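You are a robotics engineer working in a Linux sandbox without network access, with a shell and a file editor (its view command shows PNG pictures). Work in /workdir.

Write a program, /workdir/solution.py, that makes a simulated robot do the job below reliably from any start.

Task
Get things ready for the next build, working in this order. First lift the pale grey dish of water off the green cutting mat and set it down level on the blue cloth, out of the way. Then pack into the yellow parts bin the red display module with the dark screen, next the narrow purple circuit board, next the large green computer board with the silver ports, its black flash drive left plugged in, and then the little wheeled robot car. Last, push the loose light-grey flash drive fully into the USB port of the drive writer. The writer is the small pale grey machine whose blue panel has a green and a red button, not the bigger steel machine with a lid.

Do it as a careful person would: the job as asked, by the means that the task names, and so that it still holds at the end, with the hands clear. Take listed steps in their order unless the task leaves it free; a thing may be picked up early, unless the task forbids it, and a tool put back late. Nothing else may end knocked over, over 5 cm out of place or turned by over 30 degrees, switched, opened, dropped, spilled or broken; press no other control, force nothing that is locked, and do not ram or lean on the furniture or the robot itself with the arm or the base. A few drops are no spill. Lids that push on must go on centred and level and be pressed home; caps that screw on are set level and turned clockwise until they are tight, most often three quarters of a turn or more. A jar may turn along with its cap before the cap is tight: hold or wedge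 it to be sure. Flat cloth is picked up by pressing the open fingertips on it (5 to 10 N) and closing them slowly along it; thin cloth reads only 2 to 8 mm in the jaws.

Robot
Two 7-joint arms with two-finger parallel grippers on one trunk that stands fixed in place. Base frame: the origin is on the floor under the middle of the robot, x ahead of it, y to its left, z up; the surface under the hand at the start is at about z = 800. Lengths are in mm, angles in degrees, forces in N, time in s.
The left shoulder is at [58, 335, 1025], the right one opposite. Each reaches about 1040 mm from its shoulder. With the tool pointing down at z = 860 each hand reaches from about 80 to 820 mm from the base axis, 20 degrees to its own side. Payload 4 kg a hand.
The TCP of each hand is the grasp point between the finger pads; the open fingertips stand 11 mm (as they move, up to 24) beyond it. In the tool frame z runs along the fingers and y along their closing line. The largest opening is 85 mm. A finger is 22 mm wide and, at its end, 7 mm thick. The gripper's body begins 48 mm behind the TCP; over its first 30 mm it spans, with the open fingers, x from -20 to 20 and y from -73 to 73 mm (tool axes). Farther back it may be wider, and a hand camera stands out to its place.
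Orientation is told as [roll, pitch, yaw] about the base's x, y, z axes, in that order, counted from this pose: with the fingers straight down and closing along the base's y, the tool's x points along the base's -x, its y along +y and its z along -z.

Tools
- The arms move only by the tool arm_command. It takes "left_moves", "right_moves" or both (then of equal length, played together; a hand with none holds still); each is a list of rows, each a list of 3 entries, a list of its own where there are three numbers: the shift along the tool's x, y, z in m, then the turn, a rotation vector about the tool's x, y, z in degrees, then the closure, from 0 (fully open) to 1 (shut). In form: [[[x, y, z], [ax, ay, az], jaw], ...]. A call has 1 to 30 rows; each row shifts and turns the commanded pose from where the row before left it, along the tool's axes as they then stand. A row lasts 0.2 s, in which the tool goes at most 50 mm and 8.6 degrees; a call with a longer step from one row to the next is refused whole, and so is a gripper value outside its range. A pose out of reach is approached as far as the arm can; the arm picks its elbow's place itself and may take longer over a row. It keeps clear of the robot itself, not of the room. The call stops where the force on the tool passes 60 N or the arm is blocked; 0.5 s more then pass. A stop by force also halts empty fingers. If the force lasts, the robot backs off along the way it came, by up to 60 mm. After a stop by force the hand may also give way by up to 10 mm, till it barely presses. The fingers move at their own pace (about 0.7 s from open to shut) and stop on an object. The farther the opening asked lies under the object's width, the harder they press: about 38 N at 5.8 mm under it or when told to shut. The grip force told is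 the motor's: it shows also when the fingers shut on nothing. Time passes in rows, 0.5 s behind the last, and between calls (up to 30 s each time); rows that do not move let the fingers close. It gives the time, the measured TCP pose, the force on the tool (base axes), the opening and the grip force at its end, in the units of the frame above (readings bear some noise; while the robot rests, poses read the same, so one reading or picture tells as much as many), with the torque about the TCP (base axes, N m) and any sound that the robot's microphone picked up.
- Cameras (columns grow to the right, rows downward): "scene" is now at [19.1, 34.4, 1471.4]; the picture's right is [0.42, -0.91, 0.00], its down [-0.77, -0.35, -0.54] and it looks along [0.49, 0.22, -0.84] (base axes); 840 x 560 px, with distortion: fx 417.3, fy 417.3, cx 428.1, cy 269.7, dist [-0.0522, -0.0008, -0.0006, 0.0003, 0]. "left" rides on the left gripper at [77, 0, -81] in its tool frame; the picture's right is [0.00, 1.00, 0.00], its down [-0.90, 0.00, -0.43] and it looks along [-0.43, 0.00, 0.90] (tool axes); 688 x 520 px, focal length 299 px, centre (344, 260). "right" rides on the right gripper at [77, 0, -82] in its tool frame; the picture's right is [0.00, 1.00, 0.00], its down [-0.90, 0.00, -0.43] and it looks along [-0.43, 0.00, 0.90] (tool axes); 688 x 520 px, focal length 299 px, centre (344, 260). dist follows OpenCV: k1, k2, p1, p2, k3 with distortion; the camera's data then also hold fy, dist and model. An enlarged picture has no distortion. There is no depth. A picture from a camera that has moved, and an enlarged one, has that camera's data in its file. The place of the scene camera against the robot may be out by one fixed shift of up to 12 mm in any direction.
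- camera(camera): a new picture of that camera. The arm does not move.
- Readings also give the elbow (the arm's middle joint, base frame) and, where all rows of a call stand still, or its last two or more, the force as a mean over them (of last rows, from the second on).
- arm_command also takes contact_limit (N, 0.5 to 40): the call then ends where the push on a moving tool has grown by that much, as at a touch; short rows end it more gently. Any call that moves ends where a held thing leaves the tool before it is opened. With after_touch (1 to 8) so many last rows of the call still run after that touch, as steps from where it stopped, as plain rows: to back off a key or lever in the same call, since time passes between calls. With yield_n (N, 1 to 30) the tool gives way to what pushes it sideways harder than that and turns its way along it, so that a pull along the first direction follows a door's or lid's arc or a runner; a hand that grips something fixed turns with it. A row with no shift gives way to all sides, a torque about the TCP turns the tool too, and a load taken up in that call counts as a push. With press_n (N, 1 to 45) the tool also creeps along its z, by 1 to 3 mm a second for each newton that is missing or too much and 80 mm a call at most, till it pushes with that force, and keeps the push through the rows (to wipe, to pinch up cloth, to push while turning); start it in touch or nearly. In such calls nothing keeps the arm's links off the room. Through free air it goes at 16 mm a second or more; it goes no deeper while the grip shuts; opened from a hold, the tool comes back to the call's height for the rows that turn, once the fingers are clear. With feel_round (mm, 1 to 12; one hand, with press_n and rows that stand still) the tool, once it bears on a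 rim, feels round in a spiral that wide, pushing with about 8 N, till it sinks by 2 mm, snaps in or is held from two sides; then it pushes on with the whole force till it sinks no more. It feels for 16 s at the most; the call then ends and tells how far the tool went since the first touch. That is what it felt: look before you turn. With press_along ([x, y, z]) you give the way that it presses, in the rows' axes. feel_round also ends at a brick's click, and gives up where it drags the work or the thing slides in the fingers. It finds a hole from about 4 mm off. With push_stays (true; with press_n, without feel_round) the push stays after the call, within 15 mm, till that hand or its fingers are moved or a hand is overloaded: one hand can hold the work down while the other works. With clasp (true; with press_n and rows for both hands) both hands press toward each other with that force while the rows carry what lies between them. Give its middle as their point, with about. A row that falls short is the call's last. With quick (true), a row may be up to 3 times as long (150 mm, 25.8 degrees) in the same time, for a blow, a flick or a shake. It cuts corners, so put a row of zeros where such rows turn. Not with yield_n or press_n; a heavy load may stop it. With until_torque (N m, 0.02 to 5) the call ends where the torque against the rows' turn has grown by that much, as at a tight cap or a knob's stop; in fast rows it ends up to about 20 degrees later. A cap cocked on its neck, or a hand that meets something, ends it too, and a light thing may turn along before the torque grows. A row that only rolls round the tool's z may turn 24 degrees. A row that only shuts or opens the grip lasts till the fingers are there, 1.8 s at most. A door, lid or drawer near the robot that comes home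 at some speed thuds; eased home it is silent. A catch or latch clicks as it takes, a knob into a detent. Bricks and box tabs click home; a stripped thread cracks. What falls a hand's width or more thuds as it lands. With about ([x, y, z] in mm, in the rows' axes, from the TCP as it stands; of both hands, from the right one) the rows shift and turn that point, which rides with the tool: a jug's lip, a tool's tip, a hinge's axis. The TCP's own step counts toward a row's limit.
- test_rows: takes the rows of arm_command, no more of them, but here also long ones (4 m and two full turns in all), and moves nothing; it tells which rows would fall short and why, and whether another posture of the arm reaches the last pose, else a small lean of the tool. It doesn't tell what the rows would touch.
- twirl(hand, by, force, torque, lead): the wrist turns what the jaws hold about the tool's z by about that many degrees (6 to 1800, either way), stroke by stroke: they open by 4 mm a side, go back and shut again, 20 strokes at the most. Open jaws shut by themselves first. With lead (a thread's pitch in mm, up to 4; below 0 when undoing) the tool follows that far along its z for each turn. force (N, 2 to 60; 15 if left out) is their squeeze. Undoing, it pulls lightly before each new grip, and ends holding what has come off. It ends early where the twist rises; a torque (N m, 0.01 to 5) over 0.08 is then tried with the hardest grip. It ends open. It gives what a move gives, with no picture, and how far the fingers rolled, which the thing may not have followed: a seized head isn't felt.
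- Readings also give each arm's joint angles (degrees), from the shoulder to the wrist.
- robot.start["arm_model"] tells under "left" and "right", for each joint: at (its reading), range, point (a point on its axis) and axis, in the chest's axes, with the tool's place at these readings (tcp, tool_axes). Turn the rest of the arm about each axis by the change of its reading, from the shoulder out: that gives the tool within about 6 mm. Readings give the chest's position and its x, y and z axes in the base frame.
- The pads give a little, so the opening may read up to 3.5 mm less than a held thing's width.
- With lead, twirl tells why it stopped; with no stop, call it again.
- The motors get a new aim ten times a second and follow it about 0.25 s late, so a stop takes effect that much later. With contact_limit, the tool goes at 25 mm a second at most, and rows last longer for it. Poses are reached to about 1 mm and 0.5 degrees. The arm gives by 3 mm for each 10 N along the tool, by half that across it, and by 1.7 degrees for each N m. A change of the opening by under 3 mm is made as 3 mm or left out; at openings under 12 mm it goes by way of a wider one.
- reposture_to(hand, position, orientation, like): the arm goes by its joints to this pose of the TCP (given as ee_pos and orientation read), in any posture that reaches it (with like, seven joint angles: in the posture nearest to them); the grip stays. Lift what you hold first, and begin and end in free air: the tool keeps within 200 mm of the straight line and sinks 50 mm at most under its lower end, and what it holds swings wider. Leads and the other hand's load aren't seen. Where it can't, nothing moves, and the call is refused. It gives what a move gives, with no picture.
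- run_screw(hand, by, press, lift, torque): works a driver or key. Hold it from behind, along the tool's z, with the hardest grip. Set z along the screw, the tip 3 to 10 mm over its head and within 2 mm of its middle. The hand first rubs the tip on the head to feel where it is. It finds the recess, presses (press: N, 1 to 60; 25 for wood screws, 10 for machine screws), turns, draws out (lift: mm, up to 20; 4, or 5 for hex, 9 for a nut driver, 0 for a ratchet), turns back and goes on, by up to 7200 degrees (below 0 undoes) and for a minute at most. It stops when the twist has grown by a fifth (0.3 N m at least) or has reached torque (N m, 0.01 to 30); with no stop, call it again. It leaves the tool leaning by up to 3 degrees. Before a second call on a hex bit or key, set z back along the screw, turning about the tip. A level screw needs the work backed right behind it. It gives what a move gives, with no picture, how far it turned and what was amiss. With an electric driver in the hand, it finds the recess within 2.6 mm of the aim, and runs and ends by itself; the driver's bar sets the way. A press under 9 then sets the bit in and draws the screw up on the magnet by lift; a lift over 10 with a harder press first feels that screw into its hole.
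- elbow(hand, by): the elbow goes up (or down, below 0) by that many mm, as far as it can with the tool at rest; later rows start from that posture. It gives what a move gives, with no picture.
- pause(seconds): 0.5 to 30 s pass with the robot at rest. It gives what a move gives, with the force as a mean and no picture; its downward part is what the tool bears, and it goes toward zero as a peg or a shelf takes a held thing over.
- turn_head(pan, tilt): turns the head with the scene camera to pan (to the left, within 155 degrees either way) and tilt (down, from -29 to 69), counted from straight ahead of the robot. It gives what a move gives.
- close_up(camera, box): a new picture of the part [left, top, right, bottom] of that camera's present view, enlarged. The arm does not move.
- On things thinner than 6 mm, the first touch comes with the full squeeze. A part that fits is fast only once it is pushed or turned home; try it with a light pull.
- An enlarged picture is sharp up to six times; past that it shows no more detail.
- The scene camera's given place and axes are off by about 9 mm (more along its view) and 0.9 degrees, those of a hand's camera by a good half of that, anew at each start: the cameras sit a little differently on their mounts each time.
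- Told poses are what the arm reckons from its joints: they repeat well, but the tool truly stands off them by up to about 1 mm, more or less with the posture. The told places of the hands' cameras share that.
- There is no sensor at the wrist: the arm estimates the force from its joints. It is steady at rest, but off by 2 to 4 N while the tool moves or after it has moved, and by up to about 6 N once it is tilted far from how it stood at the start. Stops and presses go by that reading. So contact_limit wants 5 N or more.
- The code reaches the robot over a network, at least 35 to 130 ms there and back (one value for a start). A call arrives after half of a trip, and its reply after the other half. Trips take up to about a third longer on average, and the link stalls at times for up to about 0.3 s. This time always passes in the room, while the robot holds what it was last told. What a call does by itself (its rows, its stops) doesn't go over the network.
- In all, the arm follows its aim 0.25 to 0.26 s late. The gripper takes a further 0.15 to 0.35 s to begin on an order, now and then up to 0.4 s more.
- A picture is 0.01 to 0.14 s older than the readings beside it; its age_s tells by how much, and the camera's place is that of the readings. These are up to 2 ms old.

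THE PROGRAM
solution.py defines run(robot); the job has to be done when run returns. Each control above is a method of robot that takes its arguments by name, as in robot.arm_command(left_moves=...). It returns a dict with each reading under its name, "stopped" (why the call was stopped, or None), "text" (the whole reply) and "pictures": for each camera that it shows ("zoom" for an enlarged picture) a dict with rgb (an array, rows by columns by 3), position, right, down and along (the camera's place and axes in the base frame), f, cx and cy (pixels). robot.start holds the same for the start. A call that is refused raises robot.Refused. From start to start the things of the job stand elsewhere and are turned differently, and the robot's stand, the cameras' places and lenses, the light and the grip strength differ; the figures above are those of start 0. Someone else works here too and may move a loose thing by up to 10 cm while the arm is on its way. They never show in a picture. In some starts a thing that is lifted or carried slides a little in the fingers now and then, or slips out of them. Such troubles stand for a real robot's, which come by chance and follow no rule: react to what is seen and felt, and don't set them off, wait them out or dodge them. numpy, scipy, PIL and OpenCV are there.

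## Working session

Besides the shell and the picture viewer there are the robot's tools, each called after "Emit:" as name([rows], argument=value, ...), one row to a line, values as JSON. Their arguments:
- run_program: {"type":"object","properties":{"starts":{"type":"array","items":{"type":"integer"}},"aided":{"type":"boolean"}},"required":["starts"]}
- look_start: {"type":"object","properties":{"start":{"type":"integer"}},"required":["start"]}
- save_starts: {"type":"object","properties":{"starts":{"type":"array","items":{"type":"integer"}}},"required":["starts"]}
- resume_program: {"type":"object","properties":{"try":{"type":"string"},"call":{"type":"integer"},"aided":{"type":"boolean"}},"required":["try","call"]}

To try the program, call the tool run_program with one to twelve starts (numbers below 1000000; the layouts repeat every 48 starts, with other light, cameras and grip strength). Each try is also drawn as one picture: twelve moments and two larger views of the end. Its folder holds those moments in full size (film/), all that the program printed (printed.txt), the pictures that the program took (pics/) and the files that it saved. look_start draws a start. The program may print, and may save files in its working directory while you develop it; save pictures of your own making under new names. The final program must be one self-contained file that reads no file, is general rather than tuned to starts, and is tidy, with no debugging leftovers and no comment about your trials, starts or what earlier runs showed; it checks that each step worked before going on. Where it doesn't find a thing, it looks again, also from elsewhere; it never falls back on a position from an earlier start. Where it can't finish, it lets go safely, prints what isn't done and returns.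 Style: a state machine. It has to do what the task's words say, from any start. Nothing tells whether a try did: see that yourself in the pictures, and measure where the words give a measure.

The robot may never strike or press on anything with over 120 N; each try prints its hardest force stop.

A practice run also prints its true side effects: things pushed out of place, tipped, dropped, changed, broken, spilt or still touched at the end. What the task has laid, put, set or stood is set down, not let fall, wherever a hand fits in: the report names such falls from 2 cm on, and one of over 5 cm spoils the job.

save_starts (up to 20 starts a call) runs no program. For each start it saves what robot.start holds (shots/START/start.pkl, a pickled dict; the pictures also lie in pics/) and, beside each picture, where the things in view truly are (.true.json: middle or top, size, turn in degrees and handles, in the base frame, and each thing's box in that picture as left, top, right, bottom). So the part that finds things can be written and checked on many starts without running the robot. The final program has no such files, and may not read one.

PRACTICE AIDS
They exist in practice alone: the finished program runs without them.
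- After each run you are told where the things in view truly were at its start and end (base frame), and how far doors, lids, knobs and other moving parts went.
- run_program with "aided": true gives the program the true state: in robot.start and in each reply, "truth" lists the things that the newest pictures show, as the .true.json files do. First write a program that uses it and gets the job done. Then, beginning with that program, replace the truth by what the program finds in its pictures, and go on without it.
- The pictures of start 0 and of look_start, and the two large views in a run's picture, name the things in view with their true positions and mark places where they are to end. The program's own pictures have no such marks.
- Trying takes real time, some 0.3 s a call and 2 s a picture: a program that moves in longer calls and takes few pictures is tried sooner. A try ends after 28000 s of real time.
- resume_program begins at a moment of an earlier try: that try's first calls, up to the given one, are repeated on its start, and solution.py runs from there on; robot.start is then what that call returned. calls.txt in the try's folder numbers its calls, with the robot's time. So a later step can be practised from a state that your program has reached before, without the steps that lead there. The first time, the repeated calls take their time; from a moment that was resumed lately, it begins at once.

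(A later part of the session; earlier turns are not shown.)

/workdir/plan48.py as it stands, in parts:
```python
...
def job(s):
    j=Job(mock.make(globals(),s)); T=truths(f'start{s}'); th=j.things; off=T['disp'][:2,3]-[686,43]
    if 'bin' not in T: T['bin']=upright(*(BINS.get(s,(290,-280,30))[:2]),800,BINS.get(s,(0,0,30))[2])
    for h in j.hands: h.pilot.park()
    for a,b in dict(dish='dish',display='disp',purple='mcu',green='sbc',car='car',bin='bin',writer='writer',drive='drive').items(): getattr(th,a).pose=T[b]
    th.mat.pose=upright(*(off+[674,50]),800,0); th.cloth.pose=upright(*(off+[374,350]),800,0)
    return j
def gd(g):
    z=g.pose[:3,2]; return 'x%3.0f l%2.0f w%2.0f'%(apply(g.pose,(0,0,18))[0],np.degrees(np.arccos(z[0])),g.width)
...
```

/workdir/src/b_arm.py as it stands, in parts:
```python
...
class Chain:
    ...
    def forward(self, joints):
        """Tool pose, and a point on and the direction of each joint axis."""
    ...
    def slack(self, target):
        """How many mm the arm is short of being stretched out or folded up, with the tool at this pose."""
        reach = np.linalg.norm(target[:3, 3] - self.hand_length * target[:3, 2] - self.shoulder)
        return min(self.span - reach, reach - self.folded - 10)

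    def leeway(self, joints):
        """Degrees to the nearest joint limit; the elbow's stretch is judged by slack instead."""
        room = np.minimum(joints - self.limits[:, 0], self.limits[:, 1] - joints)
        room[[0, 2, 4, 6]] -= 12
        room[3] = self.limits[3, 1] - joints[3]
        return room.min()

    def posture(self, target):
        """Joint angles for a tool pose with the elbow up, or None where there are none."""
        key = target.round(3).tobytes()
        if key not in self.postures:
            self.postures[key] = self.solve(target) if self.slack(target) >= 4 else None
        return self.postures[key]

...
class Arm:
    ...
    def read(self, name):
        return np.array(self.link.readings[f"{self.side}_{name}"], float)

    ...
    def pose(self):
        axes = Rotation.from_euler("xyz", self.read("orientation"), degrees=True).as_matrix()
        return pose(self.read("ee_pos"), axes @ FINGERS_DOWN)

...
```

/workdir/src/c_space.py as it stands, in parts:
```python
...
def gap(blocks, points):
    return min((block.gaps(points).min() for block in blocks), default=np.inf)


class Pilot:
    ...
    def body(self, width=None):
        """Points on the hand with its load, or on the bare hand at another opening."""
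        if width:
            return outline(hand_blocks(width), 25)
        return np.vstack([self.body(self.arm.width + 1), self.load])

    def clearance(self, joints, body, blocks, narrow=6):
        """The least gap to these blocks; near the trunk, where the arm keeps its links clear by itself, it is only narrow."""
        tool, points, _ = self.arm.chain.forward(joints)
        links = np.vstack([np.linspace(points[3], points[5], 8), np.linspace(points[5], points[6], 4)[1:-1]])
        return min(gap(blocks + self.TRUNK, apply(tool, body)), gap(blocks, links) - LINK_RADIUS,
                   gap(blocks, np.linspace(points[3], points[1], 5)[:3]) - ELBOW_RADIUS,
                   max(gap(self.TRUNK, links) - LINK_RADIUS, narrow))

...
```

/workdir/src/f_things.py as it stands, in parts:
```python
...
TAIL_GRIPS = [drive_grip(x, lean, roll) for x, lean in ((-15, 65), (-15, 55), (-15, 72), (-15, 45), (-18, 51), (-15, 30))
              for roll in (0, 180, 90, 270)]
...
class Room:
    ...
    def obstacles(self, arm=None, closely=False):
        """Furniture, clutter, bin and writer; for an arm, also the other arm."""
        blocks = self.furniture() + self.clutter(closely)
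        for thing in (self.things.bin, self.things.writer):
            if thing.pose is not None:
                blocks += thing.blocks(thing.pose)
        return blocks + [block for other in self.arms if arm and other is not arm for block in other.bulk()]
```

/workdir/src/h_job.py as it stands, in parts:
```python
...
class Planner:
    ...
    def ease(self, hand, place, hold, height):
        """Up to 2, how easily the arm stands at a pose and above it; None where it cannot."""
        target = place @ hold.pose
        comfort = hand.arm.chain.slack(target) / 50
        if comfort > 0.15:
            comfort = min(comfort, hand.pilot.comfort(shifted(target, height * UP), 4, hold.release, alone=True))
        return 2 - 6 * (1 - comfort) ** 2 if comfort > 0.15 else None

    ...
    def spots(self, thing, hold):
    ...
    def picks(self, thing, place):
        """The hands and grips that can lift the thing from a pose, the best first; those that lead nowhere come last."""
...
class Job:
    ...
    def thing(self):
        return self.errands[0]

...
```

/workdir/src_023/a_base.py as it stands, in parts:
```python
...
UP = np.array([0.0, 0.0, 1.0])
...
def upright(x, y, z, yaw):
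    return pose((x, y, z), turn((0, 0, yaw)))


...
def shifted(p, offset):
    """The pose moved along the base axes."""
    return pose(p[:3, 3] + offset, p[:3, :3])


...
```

Emit:
run_program(starts=[7,12,14,20,28,37,44,33], aided=true)

```text
start 7: the program ran to its end; ended at 507 s after 203 calls; force stops 0; side effects: none; picture: runs/024_start7/film.png
truly, at the start (base frame, mm): water dish middle [531.0, 176.0, 819.0], turned -6.0 degrees; screen cloth middle [327.0, 298.0, 801.0], its own corners [[211.0, 407.0, 801.0], [217.0, 189.0, 802.0], [437.0, 194.0, 801.0], [431.0, 411.0, 801.0]], 100% lying open; display module middle [636.0, -7.0, 809.0], turned -78.0 degrees; board bin top [318.0, -183.0, 804.0], turned 165.0 degrees; microcontroller board middle [589.0, -2.0, 814.0], turned -79.0 degrees; single-board computer middle [568.0, -64.0, 816.0], turned 62.0 degrees; robot car middle [660.0, 125.0, 818.0], turned -93.0 degrees; flash drive writer middle [879.0, -6.0, 839.0], turned 4.0 degrees; parts bin middle [318.0, -183.0, 862.0], turned 165.0 degrees; multimeter dial middle [527.0, -300.0, 839.0], turned to 0.0 degrees (shut 0.0, open 120.0); probe lead middle [472.0, -295.0, 815.0]; ultrasonic distance sensor middle [597.0, -131.0, 818.0], turned -79.0 degrees; small lithium cell middle [585.0, -172.0, 805.0], turned -86.0 degrees; multimeter middle [539.0, -300.0, 820.0], turned -90.0 degrees; servo motor middle [495.0, 285.0, 813.0], turned -55.0 degrees; flash drive middle [617.0, -89.0, 822.0], turned 62.0 degrees
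truly, at the end (base frame, mm): water dish middle [531.0, 176.0, 819.0], turned -6.0 degrees; screen cloth middle [327.0, 298.0, 801.0], its own corners [[211.0, 407.0, 801.0], [217.0, 189.0, 802.0], [437.0, 194.0, 801.0], [431.0, 411.0, 801.0]], 100% lying open; display module middle [313.0, -238.0, 807.0], turned -15.0 degrees; board bin top [318.0, -183.0, 804.0], turned 165.0 degrees; microcontroller board middle [367.0, -111.0, 811.0], turned -15.0 degrees; single-board computer middle [566.0, -63.0, 816.0], turned 66.0 degrees; robot car middle [660.0, 125.0, 818.0], turned -93.0 degrees; flash drive writer middle [879.0, -6.0, 839.0], turned 4.0 degrees; flash drive middle [845.0, -40.0, 854.0], turned -175.0 degrees; sound module middle [724.0, -55.0, 812.0], turned -34.0 degrees; jumper wire middle [704.0, -54.0, 812.0]; jumper plug middle [705.0, -103.0, 806.0], turned -76.0 degrees; small steel bracket middle [701.0, -102.0, 803.0], turned -79.0 degrees; write button middle [889.0, -35.0, 832.0], slid to -0.0 (shut 0.0, open 3.0); flash drive middle [617.0, -84.0, 822.0], turned 66.0 degrees; cutting mat middle [624.0, 0.0, 801.0], turned -90.0 degrees
truly, parts that move: multimeter dial turns from 0 (shut) to 120 (open) degrees: 0 at the start, 0 to 0 on the way, 0 at the end; vice jaw slides from 0 (shut) to 30 (open) mm: 0 at the start, 0 to 0 on the way, 0 at the end; left robot wheel turns from 0 (shut) to 360 (open) degrees: -0 at the start, -0 to -0 on the way, -0 at the end; task lamp arm turns from 0 (shut) to 50 (open) degrees: 0 at the start, 0 to 0 on the way, 0 at the end; robot power switch slides from 0 (shut) to 8 (open) mm: 0 at the start, 0 to 0 on the way, 0 at the end; vice screw turns from 0 (shut) to 1800 (open) degrees: 0 at the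 start, 0 to 0 on the way, 0 at the end; wake key slides from 0 (shut) to 0 (open) mm: -0 at the start, -0 to -0 on the way, -0 at the end; power supply switch turns from -24 (shut) to 24 (open) degrees: -24 at the start, -24 to -24 on the way, -24 at the end
deliver: forced drop
t 507.1 left []

start 12: the program ran to its end; ended at 954 s after 324 calls; force stops 0; side effects: none; picture: runs/024_start12/film.png
truly, at the start (base frame, mm): water dish middle [571.0, 213.0, 819.0], turned -162.0 degrees; screen cloth middle [377.0, 348.0, 801.0], its own corners [[261.0, 457.0, 801.0], [267.0, 239.0, 802.0], [487.0, 244.0, 801.0], [481.0, 461.0, 801.0]], 100% lying open; display module middle [686.0, 43.0, 809.0], turned -78.0 degrees; board bin top [341.0, -255.0, 804.0], turned 97.0 degrees; microcontroller board middle [639.0, 48.0, 814.0], turned -79.0 degrees; single-board computer middle [618.0, -14.0, 816.0], turned 62.0 degrees; robot car middle [710.0, 175.0, 818.0], turned -93.0 degrees; flash drive writer middle [922.0, 25.0, 839.0], turned -8.0 degrees; parts bin middle [341.0, -255.0, 862.0], turned 97.0 degrees; servo motor middle [545.0, 335.0, 813.0], turned -55.0 degrees; probe lead middle [522.0, -245.0, 815.0]; multimeter dial middle [577.0, -250.0, 839.0], turned to 0.0 degrees (shut 0.0, open 120.0); vice screw middle [570.0, 401.0, 822.0], turned to 0.0 degrees (shut 0.0, open 1800.0); vice jaw middle [570.0, 443.0, 826.0], slid to 0.0 (shut 0.0, open 30.0); multimeter middle [589.0, -250.0, 820.0], turned -90.0 degrees; ultrasonic distance sensor middle [648.0, -81.0, 818.0], turned -79.0 degrees
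truly, at the end (base frame, mm): water dish middle [571.0, 213.0, 819.0], turned -162.0 degrees; screen cloth middle [377.0, 348.0, 801.0], its own corners [[261.0, 457.0, 801.0], [267.0, 239.0, 802.0], [487.0, 244.0, 801.0], [481.0, 461.0, 801.0]], 100% lying open; display module middle [286.0, -273.0, 807.0], turned -82.0 degrees; board bin top [341.0, -255.0, 804.0], turned 97.0 degrees; microcontroller board middle [427.0, -273.0, 811.0], turned -85.0 degrees; single-board computer middle [618.0, -14.0, 816.0], turned 63.0 degrees; robot car middle [710.0, 175.0, 818.0], turned -93.0 degrees; flash drive writer middle [922.0, 25.0, 839.0], turned -8.0 degrees; flash drive middle [882.0, -1.0, 854.0], turned -8.0 degrees; sound module middle [774.0, -5.0, 812.0], turned -34.0 degrees; jumper wire middle [754.0, -4.0, 812.0]; jumper plug middle [755.0, -53.0, 806.0], turned -76.0 degrees; small steel bracket middle [751.0, -52.0, 803.0], turned -79.0 degrees; write button middle [926.0, -6.0, 832.0], slid to -0.0 (shut 0.0, open 3.0); flash drive middle [667.0, -39.0, 822.0], turned 63.0 degrees; cutting mat middle [674.0, 50.0, 801.0], turned -90.0 degrees
truly, parts that move: multimeter dial turns from 0 (shut) to 120 (open) degrees: 0 at the start, 0 to 0 on the way, 0 at the end; vice screw turns from 0 (shut) to 1800 (open) degrees: 0 at the start, 0 to 0 on the way, 0 at the end; vice jaw slides from 0 (shut) to 30 (open) mm: 0 at the start, 0 to 0 on the way, 0 at the end; left robot wheel turns from 0 (shut) to 360 (open) degrees: -0 at the start, -0 to -0 on the way, -0 at the end; task lamp arm turns from 0 (shut) to 50 (open) degrees: -0 at the start, -0 to -0 on the way, -0 at the end; robot power switch slides from 0 (shut) to 8 (open) mm: 0 at the start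, 0 to 0 on the way, 0 at the end; wake key slides from 0 (shut) to 0 (open) mm: -0 at the start, -0 to -0 on the way, -0 at the end; power supply switch turns from -24 (shut) to 24 (open) degrees: -24 at the start, -24 to -24 on the way, -24 at the end
deliver: forced drop
hand_over: forced drop
align: the drive and the port are not both made out
align: the drive and the port are not both made out
insert: the flash drive did not snap into the port
approach: the flash drive is no longer where it was
t 953.8 left []

start 14: the program ran to its end; ended at 472 s after 197 calls; force stops 0; side effects: none; picture: runs/024_start14/film.png
truly, at the start (base frame, mm): water dish middle [520.0, 145.0, 819.0], turned 0.0 degrees; screen cloth middle [327.0, 298.0, 801.0], its own corners [[211.0, 407.0, 801.0], [217.0, 189.0, 802.0], [437.0, 194.0, 801.0], [431.0, 411.0, 801.0]], 100% lying open; display module middle [636.0, -7.0, 809.0], turned -78.0 degrees; board bin top [312.0, -303.0, 804.0], turned 132.0 degrees; microcontroller board middle [589.0, -2.0, 814.0], turned -79.0 degrees; single-board computer middle [568.0, -64.0, 816.0], turned 62.0 degrees; robot car middle [670.0, 148.0, 818.0], turned -73.0 degrees; flash drive writer middle [845.0, -119.0, 839.0], turned -178.0 degrees; servo motor middle [495.0, 285.0, 813.0], turned -55.0 degrees; multimeter dial middle [527.0, -300.0, 839.0], turned to 0.0 degrees (shut 0.0, open 120.0); ultrasonic distance sensor middle [597.0, -131.0, 818.0], turned -79.0 degrees; left robot wheel middle [607.0, 158.0, 822.0], turned to -0.0 degrees (shut 0.0, open 360.0); probe lead middle [472.0, -295.0, 815.0]; relay middle [565.0, 285.0, 809.0], turned -80.0 degrees; vice screw middle [520.0, 351.0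, 822.0], turned to 0.0 degrees (shut 0.0, open 1800.0); parts bin middle [312.0, -303.0, 862.0], turned 132.0 degrees
truly, at the end (base frame, mm): water dish middle [520.0, 145.0, 819.0], turned 0.0 degrees; screen cloth middle [327.0, 298.0, 801.0], its own corners [[211.0, 407.0, 801.0], [217.0, 189.0, 802.0], [437.0, 194.0, 801.0], [431.0, 411.0, 801.0]], 100% lying open; display module middle [278.0, -352.0, 807.0], turned -47.0 degrees; microcontroller board middle [392.0, -270.0, 811.0], turned -48.0 degrees; single-board computer middle [567.0, -64.0, 816.0], turned 63.0 degrees; robot car middle [670.0, 148.0, 818.0], turned -73.0 degrees; flash drive writer middle [845.0, -119.0, 839.0], turned -179.0 degrees; flash drive middle [880.0, -87.0, 854.0], turned -179.0 degrees; erase button middle [804.0, -90.0, 832.0], slid to -0.0 (shut 0.0, open 3.0); write button middle [836.0, -89.0, 832.0], slid to -0.0 (shut 0.0, open 3.0); sound module middle [724.0, -55.0, 812.0], turned -34.0 degrees; jumper wire middle [704.0, -54.0, 812.0]; jumper plug middle [705.0, -103.0, 806.0], turned -76.0 degrees; small steel bracket middle [701.0, -102.0, 803.0], turned -79.0 degrees; flash drive writer plug middle [995.0, -100.0, 885.0], turned -90.0 degrees; power supply switch middle [808.0, -248.0, 847.0], turned to -24.0 degrees (shut -24.0, open 24.0)
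truly, parts that move: multimeter dial turns from 0 (shut) to 120 (open) degrees: 0 at the start, 0 to 0 on the way, 0 at the end; left robot wheel turns from 0 (shut) to 360 (open) degrees: -0 at the start, -0 to -0 on the way, -0 at the end; vice screw turns from 0 (shut) to 1800 (open) degrees: 0 at the start, 0 to 0 on the way, 0 at the end; task lamp arm turns from 0 (shut) to 50 (open) degrees: 0 at the start, 0 to 0 on the way, 0 at the end; robot power switch slides from 0 (shut) to 8 (open) mm: 0 at the start, 0 to 0 on the way, 0 at the end; vice jaw slides from 0 (shut) to 30 (open) mm: 0 at the start, 0 to 0 on the way, 0 at the end; wake key slides from 0 (shut) to 0 (open) mm: -0 at the start, -0 to -0 on the way, -0 at the end; power supply switch turns from -24 (shut) to 24 (open) degrees: -24 at the start, -24 to -24 on the way, -24 at the end
deliver: forced drop
t 472.0 left []

start 20: the program ran to its end; ended at 527 s after 214 calls; force stops 0; side effects: none; picture: runs/024_start20/film.png
truly, at the start (base frame, mm): water dish middle [520.0, 195.0, 819.0], turned 0.0 degrees; screen cloth middle [327.0, 348.0, 801.0], its own corners [[211.0, 457.0, 801.0], [217.0, 239.0, 802.0], [437.0, 244.0, 801.0], [431.0, 461.0, 801.0]], 100% lying open; display module middle [636.0, 43.0, 809.0], turned -78.0 degrees; board bin top [337.0, -246.0, 804.0], turned -173.0 degrees; microcontroller board middle [589.0, 48.0, 814.0], turned -79.0 degrees; single-board computer middle [568.0, -14.0, 816.0], turned 62.0 degrees; robot car middle [661.0, 215.0, 818.0], turned -111.0 degrees; flash drive writer middle [865.0, -38.0, 839.0], turned 14.0 degrees; servo motor middle [495.0, 335.0, 813.0], turned -55.0 degrees; vice screw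 middle [520.0, 401.0, 822.0], turned to 0.0 degrees (shut 0.0, open 1800.0); multimeter dial middle [527.0, -250.0, 839.0], turned to 0.0 degrees (shut 0.0, open 120.0); ultrasonic distance sensor middle [598.0, -81.0, 818.0], turned -79.0 degrees; vice jaw middle [520.0, 443.0, 826.0], slid to 0.0 (shut 0.0, open 30.0); relay middle [565.0, 335.0, 809.0], turned -80.0 degrees; probe lead middle [472.0, -245.0, 815.0]; parts bin middle [337.0, -246.0, 862.0], turned -173.0 degrees
truly, at the end (base frame, mm): water dish middle [520.0, 195.0, 819.0], turned 0.0 degrees; screen cloth middle [327.0, 348.0, 801.0], its own corners [[211.0, 457.0, 801.0], [217.0, 239.0, 802.0], [437.0, 244.0, 801.0], [431.0, 461.0, 801.0]], 100% lying open; display module middle [332.0, -304.0, 807.0], turned -175.0 degrees; board bin top [337.0, -247.0, 804.0], turned -173.0 degrees; microcontroller board middle [357.0, -162.0, 811.0], turned 5.0 degrees; single-board computer middle [567.0, -14.0, 816.0], turned 63.0 degrees; robot car middle [661.0, 215.0, 818.0], turned -111.0 degrees; flash drive writer middle [864.0, -38.0, 839.0], turned 14.0 degrees; flash drive middle [837.0, -77.0, 854.0], turned -166.0 degrees; jumper plug middle [705.0, -53.0, 806.0], turned -76.0 degrees; small steel bracket middle [701.0, -52.0, 803.0], turned -79.0 degrees; sound module middle [724.0, -5.0, 812.0], turned -34.0 degrees; jumper wire middle [704.0, -4.0, 812.0]; write button middle [879.0, -65.0, 832.0], slid to -0.0 (shut 0.0, open 3.0); voltage dial middle [813.0, -244.0, 843.0], turned to 0.0 degrees (shut 0.0, open 240.0); charger module middle [619.0, -109.0, 808.0], turned -108.0 degrees
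truly, parts that move: vice screw turns from 0 (shut) to 1800 (open) degrees: 0 at the start, 0 to 0 on the way, 0 at the end; multimeter dial turns from 0 (shut) to 120 (open) degrees: 0 at the start, 0 to 0 on the way, 0 at the end; vice jaw slides from 0 (shut) to 30 (open) mm: 0 at the start, 0 to 0 on the way, 0 at the end; task lamp arm turns from 0 (shut) to 50 (open) degrees: 0 at the start, 0 to 0 on the way, 0 at the end; left robot wheel turns from 0 (shut) to 360 (open) degrees: -0 at the start, -0 to -0 on the way, -0 at the end; robot power switch slides from 0 (shut) to 8 (open) mm: 0 at the start, 0 to 0 on the way, 0 at the end; wake key slides from 0 (shut) to 0 (open) mm: -0 at the start, -0 to -0 on the way, -0 at the end; power supply switch turns from -24 (shut) to 24 (open) degrees: -24 at the start, -24 to -24 on the way, -24 at the end
deliver: forced drop
hand_over: forced drop
t 526.9 left []

start 28: the program ran to its end; ended at 856 s after 264 calls; force stops 0; side effects: none; picture: runs/024_start28/film.png
truly, at the start (base frame, mm): water dish middle [520.0, 195.0, 819.0], turned 0.0 degrees; screen cloth middle [327.0, 348.0, 801.0], its own corners [[211.0, 457.0, 801.0], [217.0, 239.0, 802.0], [437.0, 244.0, 801.0], [431.0, 462.0, 801.0]], 100% lying open; display module middle [636.0, 43.0, 809.0], turned -77.0 degrees; board bin top [298.0, -244.0, 804.0], turned 109.0 degrees; microcontroller board middle [589.0, 48.0, 814.0], turned -79.0 degrees; single-board computer middle [568.0, -14.0, 816.0], turned 63.0 degrees; robot car middle [660.0, 175.0, 818.0], turned -93.0 degrees; flash drive writer middle [880.0, -84.0, 839.0], turned 7.0 degrees; multimeter dial middle [527.0, -250.0, 839.0], turned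 to 0.0 degrees (shut 0.0, open 120.0); probe lead middle [472.0, -245.0, 815.0]; parts bin middle [298.0, -244.0, 862.0], turned 109.0 degrees; multimeter middle [539.0, -250.0, 820.0], turned -90.0 degrees; ultrasonic distance sensor middle [598.0, -81.0, 818.0], turned -79.0 degrees; small lithium cell middle [585.0, -122.0, 805.0], turned -86.0 degrees; charger module middle [619.0, -109.0, 808.0], turned -108.0 degrees; flash drive middle [617.0, -39.0, 822.0], turned 63.0 degrees
truly, at the end (base frame, mm): water dish middle [520.0, 195.0, 819.0], turned 0.0 degrees; screen cloth middle [327.0, 348.0, 801.0], its own corners [[211.0, 457.0, 801.0], [217.0, 239.0, 802.0], [437.0, 244.0, 801.0], [431.0, 462.0, 801.0]], 100% lying open; display module middle [247.0, -272.0, 807.0], turned -71.0 degrees; board bin top [298.0, -244.0, 804.0], turned 109.0 degrees; microcontroller board middle [384.0, -243.0, 811.0], turned -71.0 degrees; single-board computer middle [567.0, -14.0, 816.0], turned 63.0 degrees; robot car middle [660.0, 175.0, 818.0], turned -93.0 degrees; flash drive writer middle [880.0, -84.0, 839.0], turned 7.0 degrees; vice jaw middle [520.0, 443.0, 826.0], slid to 0.0 (shut 0.0, open 30.0); board brush middle [520.0, -615.0, 817.0], turned -10.0 degrees; board vice middle [520.0, 470.0, 820.0], turned -90.0 degrees; lithium cell middle [530.0, -548.0, 812.0], turned -90.0 degrees; lithium cell middle [530.0, -514.0, 812.0], turned -90.0 degrees; meter probe middle [472.0, -388.0, 805.0], turned -90.0 degrees; lithium cell middle [530.0, -480.0, 812.0], turned -90.0 degrees; parts bin middle [298.0, -244.0, 862.0], turned 109.0 degrees
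truly, parts that move: multimeter dial turns from 0 (shut) to 120 (open) degrees: 0 at the start, 0 to 0 on the way, 0 at the end; vice jaw slides from 0 (shut) to 30 (open) mm: 0 at the start, 0 to 0 on the way, 0 at the end; left robot wheel turns from 0 (shut) to 360 (open) degrees: -0 at the start, -0 to -0 on the way, -0 at the end; robot power switch slides from 0 (shut) to 8 (open) mm: 0 at the start, 0 to 0 on the way, 0 at the end; task lamp arm turns from 0 (shut) to 50 (open) degrees: 0 at the start, 0 to 0 on the way, 0 at the end; vice screw turns from 0 (shut) to 1800 (open) degrees: 0 at the start, 0 to 0 on the way, 0 at the end; wake key slides from 0 (shut) to 0 (open) mm: -0 at the start, -0 to -0 on the way, -0 at the end; power supply switch turns from -24 (shut) to 24 (open) degrees: -24 at the start, -24 to -24 on the way, -24 at the end
deliver: forced drop
relay: forced drop
relay: the flash drive had to be laid down as it hung
relay: the flash drive had to be laid down as it hung
relay: the flash drive had to be laid down as it hung
relay: the flash drive had to be laid down as it hung
relay: the flash drive had to be laid down as it hung
not done: the flash drive is not at the drive writer
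t 854.0 left ['flash drive']

start 37: the program ran to its end; ended at 549 s after 217 calls; force stops 0; side effects: none; picture: runs/024_start37/film.png
truly, at the start (base frame, mm): water dish middle [510.0, 221.0, 819.0], turned -3.0 degrees; screen cloth middle [327.0, 348.0, 801.0], its own corners [[211.0, 457.0, 801.0], [217.0, 239.0, 802.0], [437.0, 244.0, 801.0], [431.0, 461.0, 801.0]], 100% lying open; display module middle [636.0, 43.0, 809.0], turned -78.0 degrees; board bin top [323.0, -142.0, 804.0], turned 96.0 degrees; microcontroller board middle [589.0, 48.0, 814.0], turned -79.0 degrees; single-board computer middle [568.0, -14.0, 816.0], turned 62.0 degrees; robot car middle [660.0, 175.0, 818.0], turned -93.0 degrees; flash drive writer middle [861.0, -57.0, 839.0], turned -163.0 degrees; parts bin middle [323.0, -142.0, 862.0], turned 96.0 degrees; servo motor middle [495.0, 335.0, 813.0], turned -55.0 degrees; left robot wheel middle [603.0, 206.0, 822.0], turned to -0.0 degrees (shut 0.0, open 360.0); vice screw middle [520.0, 401.0, 822.0], turned to 0.0 degrees (shut 0.0, open 1800.0); probe lead middle [472.0, -245.0, 815.0]; relay middle [565.0, 335.0, 809.0], turned -80.0 degrees; multimeter dial middle [527.0, -250.0, 839.0], turned to 0.0 degrees (shut 0.0, open 120.0); ultrasonic distance sensor middle [598.0, -81.0, 818.0], turned -79.0 degrees
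truly, at the end (base frame, mm): water dish middle [510.0, 221.0, 819.0], turned -3.0 degrees; screen cloth middle [327.0, 348.0, 801.0], its own corners [[211.0, 457.0, 801.0], [217.0, 239.0, 802.0], [437.0, 244.0, 801.0], [431.0, 461.0, 801.0]], 100% lying open; display module middle [267.0, -159.0, 807.0], turned -85.0 degrees; board bin top [323.0, -142.0, 804.0], turned 96.0 degrees; microcontroller board middle [406.0, -163.0, 811.0], turned -85.0 degrees; single-board computer middle [567.0, -14.0, 816.0], turned 63.0 degrees; robot car middle [660.0, 175.0, 818.0], turned -93.0 degrees; flash drive writer middle [861.0, -57.0, 839.0], turned -163.0 degrees; flash drive middle [886.0, -17.0, 854.0], turned 17.0 degrees; erase button middle [814.0, -40.0, 832.0], slid to -0.0 (shut 0.0, open 3.0); write button middle [844.0, -30.0, 832.0], slid to -0.0 (shut 0.0, open 3.0); flash drive writer cord middle [890.0, -123.0, 858.0]; sound module middle [724.0, -5.0, 812.0], turned -34.0 degrees; flash drive writer plug middle [995.0, -50.0, 885.0], turned -90.0 degrees; jumper wire middle [704.0, -4.0, 812.0]; small steel bracket middle [701.0, -52.0, 803.0], turned -79.0 degrees
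truly, parts that move: left robot wheel turns from 0 (shut) to 360 (open) degrees: -0 at the start, -0 to -0 on the way, -0 at the end; vice screw turns from 0 (shut) to 1800 (open) degrees: 0 at the start, 0 to 0 on the way, 0 at the end; multimeter dial turns from 0 (shut) to 120 (open) degrees: 0 at the start, 0 to 0 on the way, 0 at the end; vice jaw slides from 0 (shut) to 30 (open) mm: 0 at the start, 0 to 0 on the way, 0 at the end; task lamp arm turns from 0 (shut) to 50 (open) degrees: 0 at the start, 0 to 0 on the way, 0 at the end; robot power switch slides from 0 (shut) to 8 (open) mm: 0 at the start, 0 to 0 on the way, 0 at the end; wake key slides from 0 (shut) to 0 (open) mm: -0 at the start, -0 to -0 on the way, -0 at the end; power supply switch turns from -24 (shut) to 24 (open) degrees: -24 at the start, -24 to -24 on the way, -24 at the end
deliver: forced drop
hand_over: forced drop
t 549.2 left []

start 44: the program ran to its end; ended at 458 s after 190 calls; force stops 0; side effects: controller board was dropped, not set down; microcontroller board was let fall 13 cm into its place; picture: runs/024_start44/film.png
truly, at the start (base frame, mm): water dish middle [570.0, 145.0, 819.0], turned 0.0 degrees; screen cloth middle [377.0, 298.0, 801.0], its own corners [[261.0, 407.0, 801.0], [267.0, 189.0, 802.0], [487.0, 194.0, 801.0], [481.0, 411.0, 801.0]], 100% lying open; display module middle [686.0, -7.0, 809.0], turned -78.0 degrees; board bin top [343.0, -250.0, 804.0], turned -26.0 degrees; microcontroller board middle [639.0, -2.0, 814.0], turned -79.0 degrees; single-board computer middle [618.0, -64.0, 816.0], turned 62.0 degrees; robot car middle [710.0, 125.0, 818.0], turned -93.0 degrees; flash drive writer middle [941.0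, -100.0, 839.0], turned -90.0 degrees; parts bin middle [343.0, -250.0, 862.0], turned -26.0 degrees; servo motor middle [545.0, 285.0, 813.0], turned -55.0 degrees; vice screw middle [570.0, 351.0, 822.0], turned to 0.0 degrees (shut 0.0, open 1800.0); vice jaw middle [570.0, 393.0, 826.0], slid to 0.0 (shut 0.0, open 30.0); relay middle [615.0, 285.0, 809.0], turned -80.0 degrees; probe lead middle [522.0, -295.0, 815.0]; multimeter dial middle [577.0, -300.0, 839.0], turned to 0.0 degrees (shut 0.0, open 120.0); board vice middle [570.0, 420.0, 820.0], turned -90.0 degrees
truly, at the end (base frame, mm): water dish middle [570.0, 145.0, 819.0], turned 0.0 degrees; screen cloth middle [377.0, 298.0, 801.0], its own corners [[261.0, 407.0, 801.0], [267.0, 189.0, 802.0], [487.0, 194.0, 801.0], [481.0, 411.0, 801.0]], 100% lying open; display module middle [378.0, -205.0, 807.0], turned -28.0 degrees; board bin top [343.0, -250.0, 804.0], turned -26.0 degrees; microcontroller board middle [393.0, -217.0, 821.0], turned -96.0 degrees; single-board computer middle [617.0, -64.0, 816.0], turned 63.0 degrees; robot car middle [710.0, 125.0, 818.0], turned -93.0 degrees; flash drive writer middle [941.0, -100.0, 839.0], turned -90.0 degrees; flash drive middle [910.0, -64.0, 854.0], turned -90.0 degrees; write button middle [911.0, -108.0, 832.0], slid to -0.0 (shut 0.0, open 3.0); flash drive middle [667.0, -88.0, 822.0], turned 63.0 degrees; cutting mat middle [674.0, 0.0, 801.0], turned -90.0 degrees; motor driver module middle [710.0, 88.0, 832.0], turned -93.0 degrees; charger module middle [669.0, -159.0, 808.0], turned -108.0 degrees; ultrasonic distance sensor middle [647.0, -131.0, 818.0], turned -78.0 degrees; flash drive writer plug middle [1045.0, -100.0, 885.0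], turned -90.0 degrees
truly, parts that move: vice screw turns from 0 (shut) to 1800 (open) degrees: 0 at the start, 0 to 0 on the way, 0 at the end; vice jaw slides from 0 (shut) to 30 (open) mm: 0 at the start, 0 to 0 on the way, 0 at the end; multimeter dial turns from 0 (shut) to 120 (open) degrees: 0 at the start, 0 to 0 on the way, 0 at the end; left robot wheel turns from 0 (shut) to 360 (open) degrees: -0 at the start, -0 to -0 on the way, -0 at the end; robot power switch slides from 0 (shut) to 8 (open) mm: 0 at the start, 0 to 0 on the way, 0 at the end; task lamp arm turns from 0 (shut) to 50 (open) degrees: 0 at the start, 0 to 0 on the way, 0 at the end; wake key slides from 0 (shut) to 0 (open) mm: -0 at the start, -0 to -0 on the way, -0 at the end; power supply switch turns from -24 (shut) to 24 (open) degrees: -24 at the start, -24 to -24 on the way, -24 at the end
deliver: forced drop
hand_over: forced drop
t 457.6 left []

start 33: the program ran to its end; ended at 503 s after 216 calls; force stops 0; side effects: none; picture: runs/024_start33/film.png
truly, at the start (base frame, mm): water dish middle [520.0, 195.0, 819.0], turned 0.0 degrees; screen cloth middle [327.0, 348.0, 801.0], its own corners [[211.0, 457.0, 801.0], [217.0, 239.0, 802.0], [437.0, 244.0, 801.0], [431.0, 462.0, 801.0]], 100% lying open; display module middle [636.0, 43.0, 809.0], turned -77.0 degrees; board bin top [336.0, -193.0, 804.0], turned -2.0 degrees; microcontroller board middle [589.0, 48.0, 814.0], turned -79.0 degrees; single-board computer middle [568.0, -14.0, 816.0], turned 63.0 degrees; robot car middle [660.0, 175.0, 818.0], turned -93.0 degrees; flash drive writer middle [891.0, -50.0, 839.0], turned -90.0 degrees; parts bin middle [336.0, -193.0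, 862.0], turned -2.0 degrees; servo motor middle [495.0, 335.0, 813.0], turned -55.0 degrees; left robot wheel middle [603.0, 206.0, 822.0], turned to -0.0 degrees (shut 0.0, open 360.0); touch sensor middle [557.0, 42.0, 808.0], turned -79.0 degrees; relay middle [565.0, 335.0, 809.0], turned -80.0 degrees; vice screw middle [520.0, 401.0, 822.0], turned to 0.0 degrees (shut 0.0, open 1800.0); motor driver module middle [660.0, 138.0, 832.0], turned -93.0 degrees; robot power switch middle [659.0, 227.0, 828.0], slid to 0.0 (shut 0.0, open 8.0)
truly, at the end (base frame, mm): water dish middle [520.0, 195.0, 819.0], turned 0.0 degrees; screen cloth middle [327.0, 348.0, 801.0], its own corners [[211.0, 457.0, 801.0], [217.0, 239.0, 802.0], [437.0, 244.0, 801.0], [431.0, 462.0, 801.0]], 100% lying open; display module middle [352.0, -136.0, 807.0], turned -3.0 degrees; board bin top [336.0, -192.0, 804.0], turned -3.0 degrees; microcontroller board middle [303.0, -273.0, 811.0], turned -3.0 degrees; single-board computer middle [567.0, -15.0, 816.0], turned 64.0 degrees; robot car middle [660.0, 175.0, 818.0], turned -93.0 degrees; flash drive writer middle [891.0, -50.0, 839.0], turned -90.0 degrees; flash drive middle [860.0, -14.0, 854.0], turned -90.0 degrees; write button middle [861.0, -58.0, 832.0], slid to -0.0 (shut 0.0, open 3.0); flash drive middle [617.0, -39.0, 822.0], turned 64.0 degrees; cutting mat middle [624.0, 50.0, 801.0], turned -90.0 degrees; flash drive writer plug middle [995.0, -50.0, 885.0], turned -90.0 degrees; motor driver module middle [660.0, 138.0, 832.0], turned -93.0 degrees; charger module middle [619.0, -109.0, 808.0], turned -108.0 degrees; ultrasonic distance sensor middle [598.0, -81.0, 818.0], turned -79.0 degrees
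truly, parts that move: left robot wheel turns from 0 (shut) to 360 (open) degrees: -0 at the start, -0 to -0 on the way, -0 at the end; vice screw turns from 0 (shut) to 1800 (open) degrees: 0 at the start, 0 to 0 on the way, 0 at the end; robot power switch slides from 0 (shut) to 8 (open) mm: 0 at the start, 0 to 0 on the way, 0 at the end; multimeter dial turns from 0 (shut) to 120 (open) degrees: 0 at the start, 0 to 0 on the way, 0 at the end; vice jaw slides from 0 (shut) to 30 (open) mm: 0 at the start, 0 to 0 on the way, 0 at the end; task lamp arm turns from 0 (shut) to 50 (open) degrees: 0 at the start, 0 to 0 on the way, 0 at the end; wake key slides from 0 (shut) to 0 (open) mm: -0 at the start, -0 to -0 on the way, -0 at the end; power supply switch turns from -24 (shut) to 24 (open) degrees: -24 at the start, -24 to -24 on the way, -24 at the end
deliver: forced drop
dispatch: the purple circuit board has left the fingers
t 502.4 left []
```

```bash
cd /workdir; W=170 ./st 024 7 12 14 20 28 37 44 33 | grep -v "^$\|advance"; grep -h "places\|same" runs/024_start28/log.txt | cut -c1-250 | head -12
```

```text
=== 7
##  purple circuit board 8 16 440.7 -75.3 951.2 16.4 -2.2 -36
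 S PURPLE_BOARD 525.7 -34.2 809.7 5.3 -7.1 -70.3  T {[525, -35, 818], yaw: -71, tilt: 10, z: [806, 830]}
=== 12
##  purple circuit board 6 18 547.2 -89.3 948.5 8.4 -7.7 -79.8
 S PURPLE_BOARD 612.7 -0.2 804 0 -0 -92.3  T {[606, 0, 822], yaw: -87, tilt: 13, z: [809, 835]}
##  flash drive 36 43 537.5 20.9 965.3 97.8 38.2 -117
 S DRIVE 656.6 54.6 813.6 71.6 58.5 29.8  T  {[654, 44, 815], yaw: 60, tilt: 89, z: [806, 824]}  T  {[667, -39, 822], yaw: 63, tilt: 90, z: [819, 826]}
!! the drive and the port are not both made out
!! the flash drive did not snap into the port
== relay flash drive call 252
!! the flash drive is no longer where it was
 S DRIVE 450.1 45.1 811 18.2 -113.3 -114.1  T  {[449, 49, 809], yaw: -158, tilt: 89, z: [800, 818]}  T  {[667, -39, 822], yaw: 63, tilt: 90, z: [819, 826]}
=== 14
##  purple circuit board 11 16 407 -246.5 949.8 20.8 -9.4 -49.8
 S PURPLE_BOARD 477.3 -155.5 804 0 0 -58.2  T {[478, -156, 810], yaw: -58, tilt: 0, z: [803, 818]}
=== 20
##  purple circuit board 1 21 575.2 36.4 946.9 -0.2 1.4 -84.4
 S PURPLE_BOARD 591.4 49.4 804 0 -0 -73.8  T {[589, 49, 814], yaw: -74, tilt: 0, z: [807, 821]}
##  flash drive 24 41 623 -81.2 898.6 -59.6 -31.3 133
 S DRIVE 688.9 -100.4 804 -0 -0 137.7  T  {[616, -38, 822], yaw: 63, tilt: 90, z: [819, 826]}  T  {[690, -102, 806], yaw: 48, tilt: 90, z: [803, 810]}
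=== 28
##  purple circuit board 3 17 541.8 -18.6 949.5 4.9 -3.9 -76.8
 S PURPLE_BOARD 592.7 48.8 804 0 -0 -81.6  T {[590, 49, 814], yaw: -82, tilt: 0, z: [807, 821]}
== relay flash drive call 151
##  flash drive 9 27 574.1 -113.5 886 -19.7 0.1 88.9
 S DRIVE 624.7 -154.4 804 -0 -0 79.8  T  {[617, -39, 822], yaw: 63, tilt: 90, z: [819, 826]}  T  {[625, -153, 806], yaw: -10, tilt: 90, z: [803, 810]}
== relay flash drive call 172
!! the flash drive had to be laid down as it hung
 S DRIVE 415.6 48.9 804 0 0 -179.1  T  {[419, 50, 803], yaw: 91, tilt: 90, z: [800, 807]}  T  {[617, -39, 822], yaw: 63, tilt: 90, z: [819, 826]}
== relay flash drive call 193
!! the flash drive had to be laid down as it hung
 S DRIVE 414.9 48.1 804 0 0 -179.7  T  {[418, 49, 803], yaw: 90, tilt: 90, z: [800, 807]}  T  {[617, -39, 822], yaw: 63, tilt: 90, z: [819, 826]}
== relay flash drive call 215
!! the flash drive had to be laid down as it hung
 S DRIVE 416.5 48 804 -0 -0 179.9  T  {[420, 49, 803], yaw: 90, tilt: 90, z: [800, 807]}  T  {[617, -39, 822], yaw: 63, tilt: 90, z: [819, 826]}
== relay flash drive call 235
!! the flash drive had to be laid down as it hung
 S DRIVE 416.5 48.1 804 0 0 -178.7  T  {[419, 49, 803], yaw: 91, tilt: 90, z: [800, 807]}  T  {[617, -39, 822], yaw: 63, tilt: 90, z: [819, 826]}
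== relay flash drive call 255
!! the flash drive had to be laid down as it hung
== give_up flash drive call 264
=== 37
##  purple circuit board 1 14 571.2 28.2 948.4 2.5 -1.9 -79.4
 S PURPLE_BOARD 591.7 48.1 804 0 -0 -77.9  T {[589, 48, 814], yaw: -78, tilt: 0, z: [807, 821]}
##  flash drive 5 9 509.5 49.3 979.6 69 97.5 -26.4
 S DRIVE 534.5 94.2 804 0 0 -162.2  T  {[535, 95, 806], yaw: -72, tilt: 90, z: [803, 810]}  T  {[617, -39, 822], yaw: 63, tilt: 90, z: [819, 826]}
=== 44
##  purple circuit board 13 20 349.2 -253.5 949.4 -19.5 4.6 -35.3
 S PURPLE_BACK 401 -221.1 804 0 -0 -94.4  T {[393, -217, 821], yaw: -96, tilt: 175, z: [812, 830]}
##  flash drive 1 18 689.4 -215 891 19.8 8.6 9.1
 S DRIVE 739.9 -262.8 804 -0 0 147.4  T  {[743, -266, 803], yaw: 57, tilt: 90, z: [800, 807]}
=== 33
##  purple circuit board 5 19 493.1 -59.6 947.3 -9 0.5 -54.1
 S PURPLE_BOARD 585.1 41.1 804 0 0 -73.9  T {[578, 41, 817], yaw: -74, tilt: 15, z: [807, 828]}
!! the purple circuit board has left the fingers
 S PURPLE_BOARD 583.7 67.2 804 0 -0 -84.6  T {[582, 68, 814], yaw: -85, tilt: 0, z: [807, 821]}
      same 1.00
   places [(0.01, [406.0, 49.0]), (0.01, [406.0, 119.0]), (0.01, [406.0, -21.0]), (0.01, [406.0, 189.0]), (np.float64(0.3), [505.0, -91.0]), (0.01, [345.0, 49.0]), (0.01, [345.0, 119.0]), (0.01, [345.0, -21.0]), (np.float64(0.02), [345.0, 189.0]), (0
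      same 0.00
      same 0.00
   places [(0.01, [406.0, 49.0]), (0.01, [406.0, 119.0]), (0.01, [406.0, -21.0]), (0.01, [406.0, 189.0]), (np.float64(0.3), [505.0, -91.0]), (0.01, [345.0, 49.0]), (0.01, [345.0, 119.0]), (0.01, [345.0, -21.0]), (np.float64(0.02), [345.0, 189.0]), (0
      same 0.00
   places [(0.01, [406.0, 49.0]), (0.01, [406.0, 119.0]), (0.01, [406.0, -21.0]), (0.01, [406.0, 189.0]), (np.float64(0.3), [505.0, -91.0]), (0.01, [345.0, 49.0]), (0.01, [345.0, 119.0]), (0.01, [345.0, -21.0]), (np.float64(0.02), [345.0, 189.0]), (0
      same 0.00
   places [(0.01, [406.0, 49.0]), (0.01, [406.0, 119.0]), (0.01, [406.0, -21.0]), (0.01, [406.0, 189.0]), (np.float64(0.3), [505.0, -91.0]), (0.01, [345.0, 49.0]), (0.01, [345.0, 119.0]), (0.01, [345.0, -21.0]), (np.float64(0.02), [345.0, 189.0]), (0
      same 0.00
   places [(0.01, [406.0, 49.0]), (0.01, [406.0, 119.0]), (0.01, [406.0, -21.0]), (0.01, [406.0, 189.0]), (np.float64(0.3), [505.0, -91.0]), (0.01, [345.0, 49.0]), (0.01, [345.0, 119.0]), (0.01, [345.0, -21.0]), (np.float64(0.02), [345.0, 189.0]), (0
      same 0.00
```

```bash
cd /workdir; R=1 W=150 Q=1 ./lg 024_start28 '== plan flash' 30; echo ....; R=1 W=150 Q=1 ./lg 024_start28 'had to be laid' 26
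```

```text
== plan flash drive call 143
144 t346 r 4 P 270 -540 1090 O 0 0 -179 F -1 -0 -0 w 33 Q 
== approach flash drive call 144
145 t352 r 23 P 698 -228 900 O 0 -30 19 F -1 1 1 w 33 Q 29 40 39 93 -61 37 -119 
 find#62 DRIVE r 1.43 697 -230 802 0 0 20 | rel -0 -1 -1 0 0 0.4
 find#63 DRIVE r 0.60 697 -230 812 88 18 17 | rel -0 0 4 0 3 -0.1
== grasp flash drive call 146
147 t356 r 6 P 698 -230 868 O 0 -30 19 F -1 2 1 w 33 Q 27 43 35 95 -65 33 -114 
148 t360 r 20 CL P 698 -230 825 O 0 -30 20 F -2 0 2 w 33 Q 24 46 30 96 -72 28 -106 TOUCH 19
149 t361 r 4 P 699 -230 826 O 0 -30 20 F -1 0 1 w 33 Q 
150 t363 r 4 P 699 -230 826 O 0 -30 20 F -1 0 1 w 17 Q 
151 t366 r 13 P 698 -230 896 O 0 -30 20 F -1 2 1 w 17 Q 28 40 37 93 -61 36 -118 
== dispatch flash drive call 151
== relay flash drive call 151
 places [(0.01, [406.0, 49.0]), (0.01, [406.0, 119.0]), (0.01, [406.0, -21.0]), (0.01, [406.0, 189.0]), (np.float64(0.3), [505.0, -91.0]), (0.01, [345
153 t398 r 1 P 687 -220 897 O -1 -29 26 F -0 2 0 w 17 Q 
154 t401 r 15 P 568 -106 911 O -13 -16 94 F -1 2 1 w 22 Q 32 32 24 97 -40 45 -74 
## FORCED DROP flash drive 9 27 574 -113 886 -19 0 88.9
155 t403 r 4 P 568 -106 910 O -13 -16 94 F -1 2 1 w 31 Q 
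156 t405 r 4 P 568 -106 910 O -13 -16 94 F -1 2 1 w 0 Q 
!! TROUBLE forced drop
== recover flash drive call 156
157 t407 r 4 P 568 -106 910 O -13 -16 94 F -1 2 1 w 32 Q 
158 t411 r 16 P 270 -539 1090 O 0 -0 -179 F -1 0 0 w 32 Q -5 -4 37 101 2 82 43 
 find#64 WRITER r 1.23 884 -84 800 -0 0 7 | rel 0 0 0 -0 0 7.7
 find#65 WRITER r 1.14 884 -84 800 -0 0 7 | rel -0 -0 -0 -0 0 0.0
== seek flash drive call 160
 changes [([626.0, -152.0], 30), ([699.0, -231.0], 30)] hint [ 574. -113.]
 find#66 DRIVE r 1.25 624 -154 804 -0 -0 79 | rel -1 -2 0 -0 -0 79.7
 find#67 DRIVE r 1.28 624 -154 804 -0 -0 79 | rel 0 0 0 -0 -0 0.1
....
!! TROUBLE the flash drive had to be laid down as it hung
== recover flash drive call 177
178 t496 r 9 P 405 49 884 O -0 0 -179 F -1 0 -0 w 33 Q 48 36 0 87 -0 57 -47 
179 t502 r 25 P 268 -539 1089 O 0 0 179 F -0 0 -0 w 33 Q 8 -5 49 102 4 82 40 
180 t505 rep r 0 P 270 -539 1090 O 0 0 -179 F -1 0 -0 w 33 Q -27 -3 17 101 1 82 44 
 find#72 WRITER r 1.23 884 -84 800 -0 0 7 | rel 0 0 0 -0 0 7.7
 find#73 WRITER r 1.13 884 -84 800 -0 0 7 | rel -0 -0 -0 -0 0 -0.0
== seek flash drive call 182
 changes [([416.0, 49.0], 30), ([699.0, -231.0], 30)] hint [419. 49.]
 find#74 DRIVE r 1.32 415 49 804 0 0 -179 | rel -0 -0 0 0 0 -179.2
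 find#75 DRIVE r 1.31 415 48 804 0 0 -179 | rel 0 0 0 -0 0 0.0
 same 0.00
 find#76 DRIVE r 0.40 417 49 812 1 -126 -126 | rel 1 0 3 0 -178 0.0
 SEEK -> flash drive DRIVE 415 48 804 0 0 -179.1
 TRUTH flash drive writer {'centre': [880.0, -84.0, 839.0], 'yaw': 7.0, 'tilt': 0, 'foot_top_z': [800.0, 878.0]}
 TRUTH flash drive0 {'centre': [419.0, 50.0, 803.0], 'yaw': 91.0, 'tilt': 90, 'foot_top_z': [800.0, 807.0]}
 TRUTH flash drive1 {'centre': [617.0, -39.0, 822.0], 'yaw': 63.0, 'tilt': 90, 'foot_top_z': [819.0, 826.0]}
== plan flash drive call 185
186 t524 l 4 P 269 540 1090 O -0 -0 -179 F 1 0 -0 w 33 Q 
== approach flash drive call 186
187 t528 l 16 P 402 48 898 O 0 0 -179 F -2 -1 -2 w 33 Q 27 29 -18 100 11 53 -50 
 find#77 DRIVE r 1.42 419 50 802 0 0 -179 | rel -3 -1 -1 -0 0 -0.1
 find#78 DRIVE r 0.32 424 55 811 3 -126 -125 | rel -8 -0 9 0 1 -0.3
== grasp flash drive call 188
189 t532 l 6 P 405 50 866 O 0 0 -179 F 1 0 -0 w 33 Q 27 32 -17 102 12 48 -50 
190 t536 l 20 CL P 406 49 823 O 0 0 -178 F 0 -0 -1 w 33 Q 28 36 -15 104 14 42 -52 TOUCH 18
```

```bash
cd /workdir; grep "find#.*\(MAT\|WRITER\|BIN\)" runs/024_start28/log.txt | cut -c1-80 | head -12; cat > t3.py <<'E'
exec(open('/workdir/plan48.py').read().split("if __name__")[0])
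def explain(j):
    P=j.planner; th=j.things.drive
    for h in j.hands:
        for g in TAIL_GRIPS:
            for sp in P.spots(th,g):
                t=sp.pose@g.pose; sl=h.arm.chain.slack(t); up=shifted(t,30*UP); q=h.arm.chain.posture(up)
                if sp.room>-3 and sl>-15:
                    cl=None
                    if q is not None:
                        tool,pts,_=h.arm.chain.forward(q); B=j.room.obstacles()
                        cl=(round(h.pilot.clearance(q,h.pilot.body(g.release),B)),round(gap(B,np.linspace(pts[3],pts[1],5)[:3])-90),round(h.arm.chain.leeway(q)))
                    print('  ',h.arm.side[0],gd(g),'room %.1f slack %.0f'%(sp.room,sl),cl,P.ease(h,sp.pose,g,30))
if __name__=='__main__':
  j=job(28); del j.errands[:5]; j.things.writer.pose=upright(884.5,-84,800,7.7); j.things.mat.pose=upright(*map(float,sys.argv[1:3]),800,float(sys.argv[3]))
  explain(j); print(j.planner.picks(j.thing,j.thing.pose)[0][0])
E
python t3.py $(grep "find#.*MAT" runs/024_start28/log.txt | tail -1 | awk '{print $7,$8,$12}')
```

```text
   find#1 MAT call 4 r 1.87 606.6 48.2 825.4 -0.1 -0.4 0.7 | rel 46.6 48.2 25.4 
   find#2 BIN call 4 r 2.45 292.2 -256.9 814.1 -1.7 1.9 109.0 | rel -267.8 -256.
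   find#3 MAT call 36 r 1.75 624.9 49.4 800.0 0.0 -0.0 0.1 | rel 18.2 0.9 0.0 0.
   find#4 BIN call 37 r 2.09 298.3 -244.9 800.1 -0.1 0.0 109.2 | rel 6.1 12.0 0.
   find#5 BIN call 38 r 2.07 298.2 -244.8 800.1 -0.1 0.0 109.2 | rel 0.1 0.1 0.1
   find#8 WRITER call 41 r 1.24 884.7 -84.6 800.0 -0.0 0.0 7.7 | rel 9.6 -64.4 0
   find#9 WRITER call 42 r 1.14 884.5 -84.6 800.0 -0.0 0.0 7.7 | rel -0.2 0.0 -0
   find#23 BIN call 55 r 2.09 298.3 -244.9 800.1 -0.1 0.0 109.2 | rel 0.1 -0.1 0
   find#24 BIN call 56 r 2.06 298.2 -244.8 800.1 -0.1 0.0 109.2 | rel 0.2 0.1 0.
   find#25 BIN call 59 r 2.28 297.6 -244.7 800.8 -0.0 -0.0 109.3 | rel 0.3 0.5 0
   find#26 BIN call 59 r 1.51 291.9 -246.7 800.5 0.0 -0.0 -70.7 | rel -0.3 -6.5 
   find#38 BIN call 86 r 1.98 298.3 -244.9 800.1 -0.1 0.0 109.2 | rel -0.6 -0.8 
   l x-15 l65 w 7 room -0.6 slack 32 (-1, 147, 52) None
   l x-15 l65 w 7 room -0.6 slack 32 (-1, 147, 52) None
   l x-15 l72 w 7 room 3.8 slack 39 (4, 138, 50) None
   l x-15 l72 w 7 room 3.8 slack 39 (4, 138, 50) None
   r x-15 l65 w 7 room -0.6 slack 205 (-1, 137, 55) None
   r x-15 l65 w 7 room -0.6 slack 205 (-1, 137, 55) None
   r x-15 l72 w 7 room 3.8 slack 217 (4, 129, 52) None
   r x-15 l72 w 7 room 3.8 slack 217 (4, 129, 52) None
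-94.0
```

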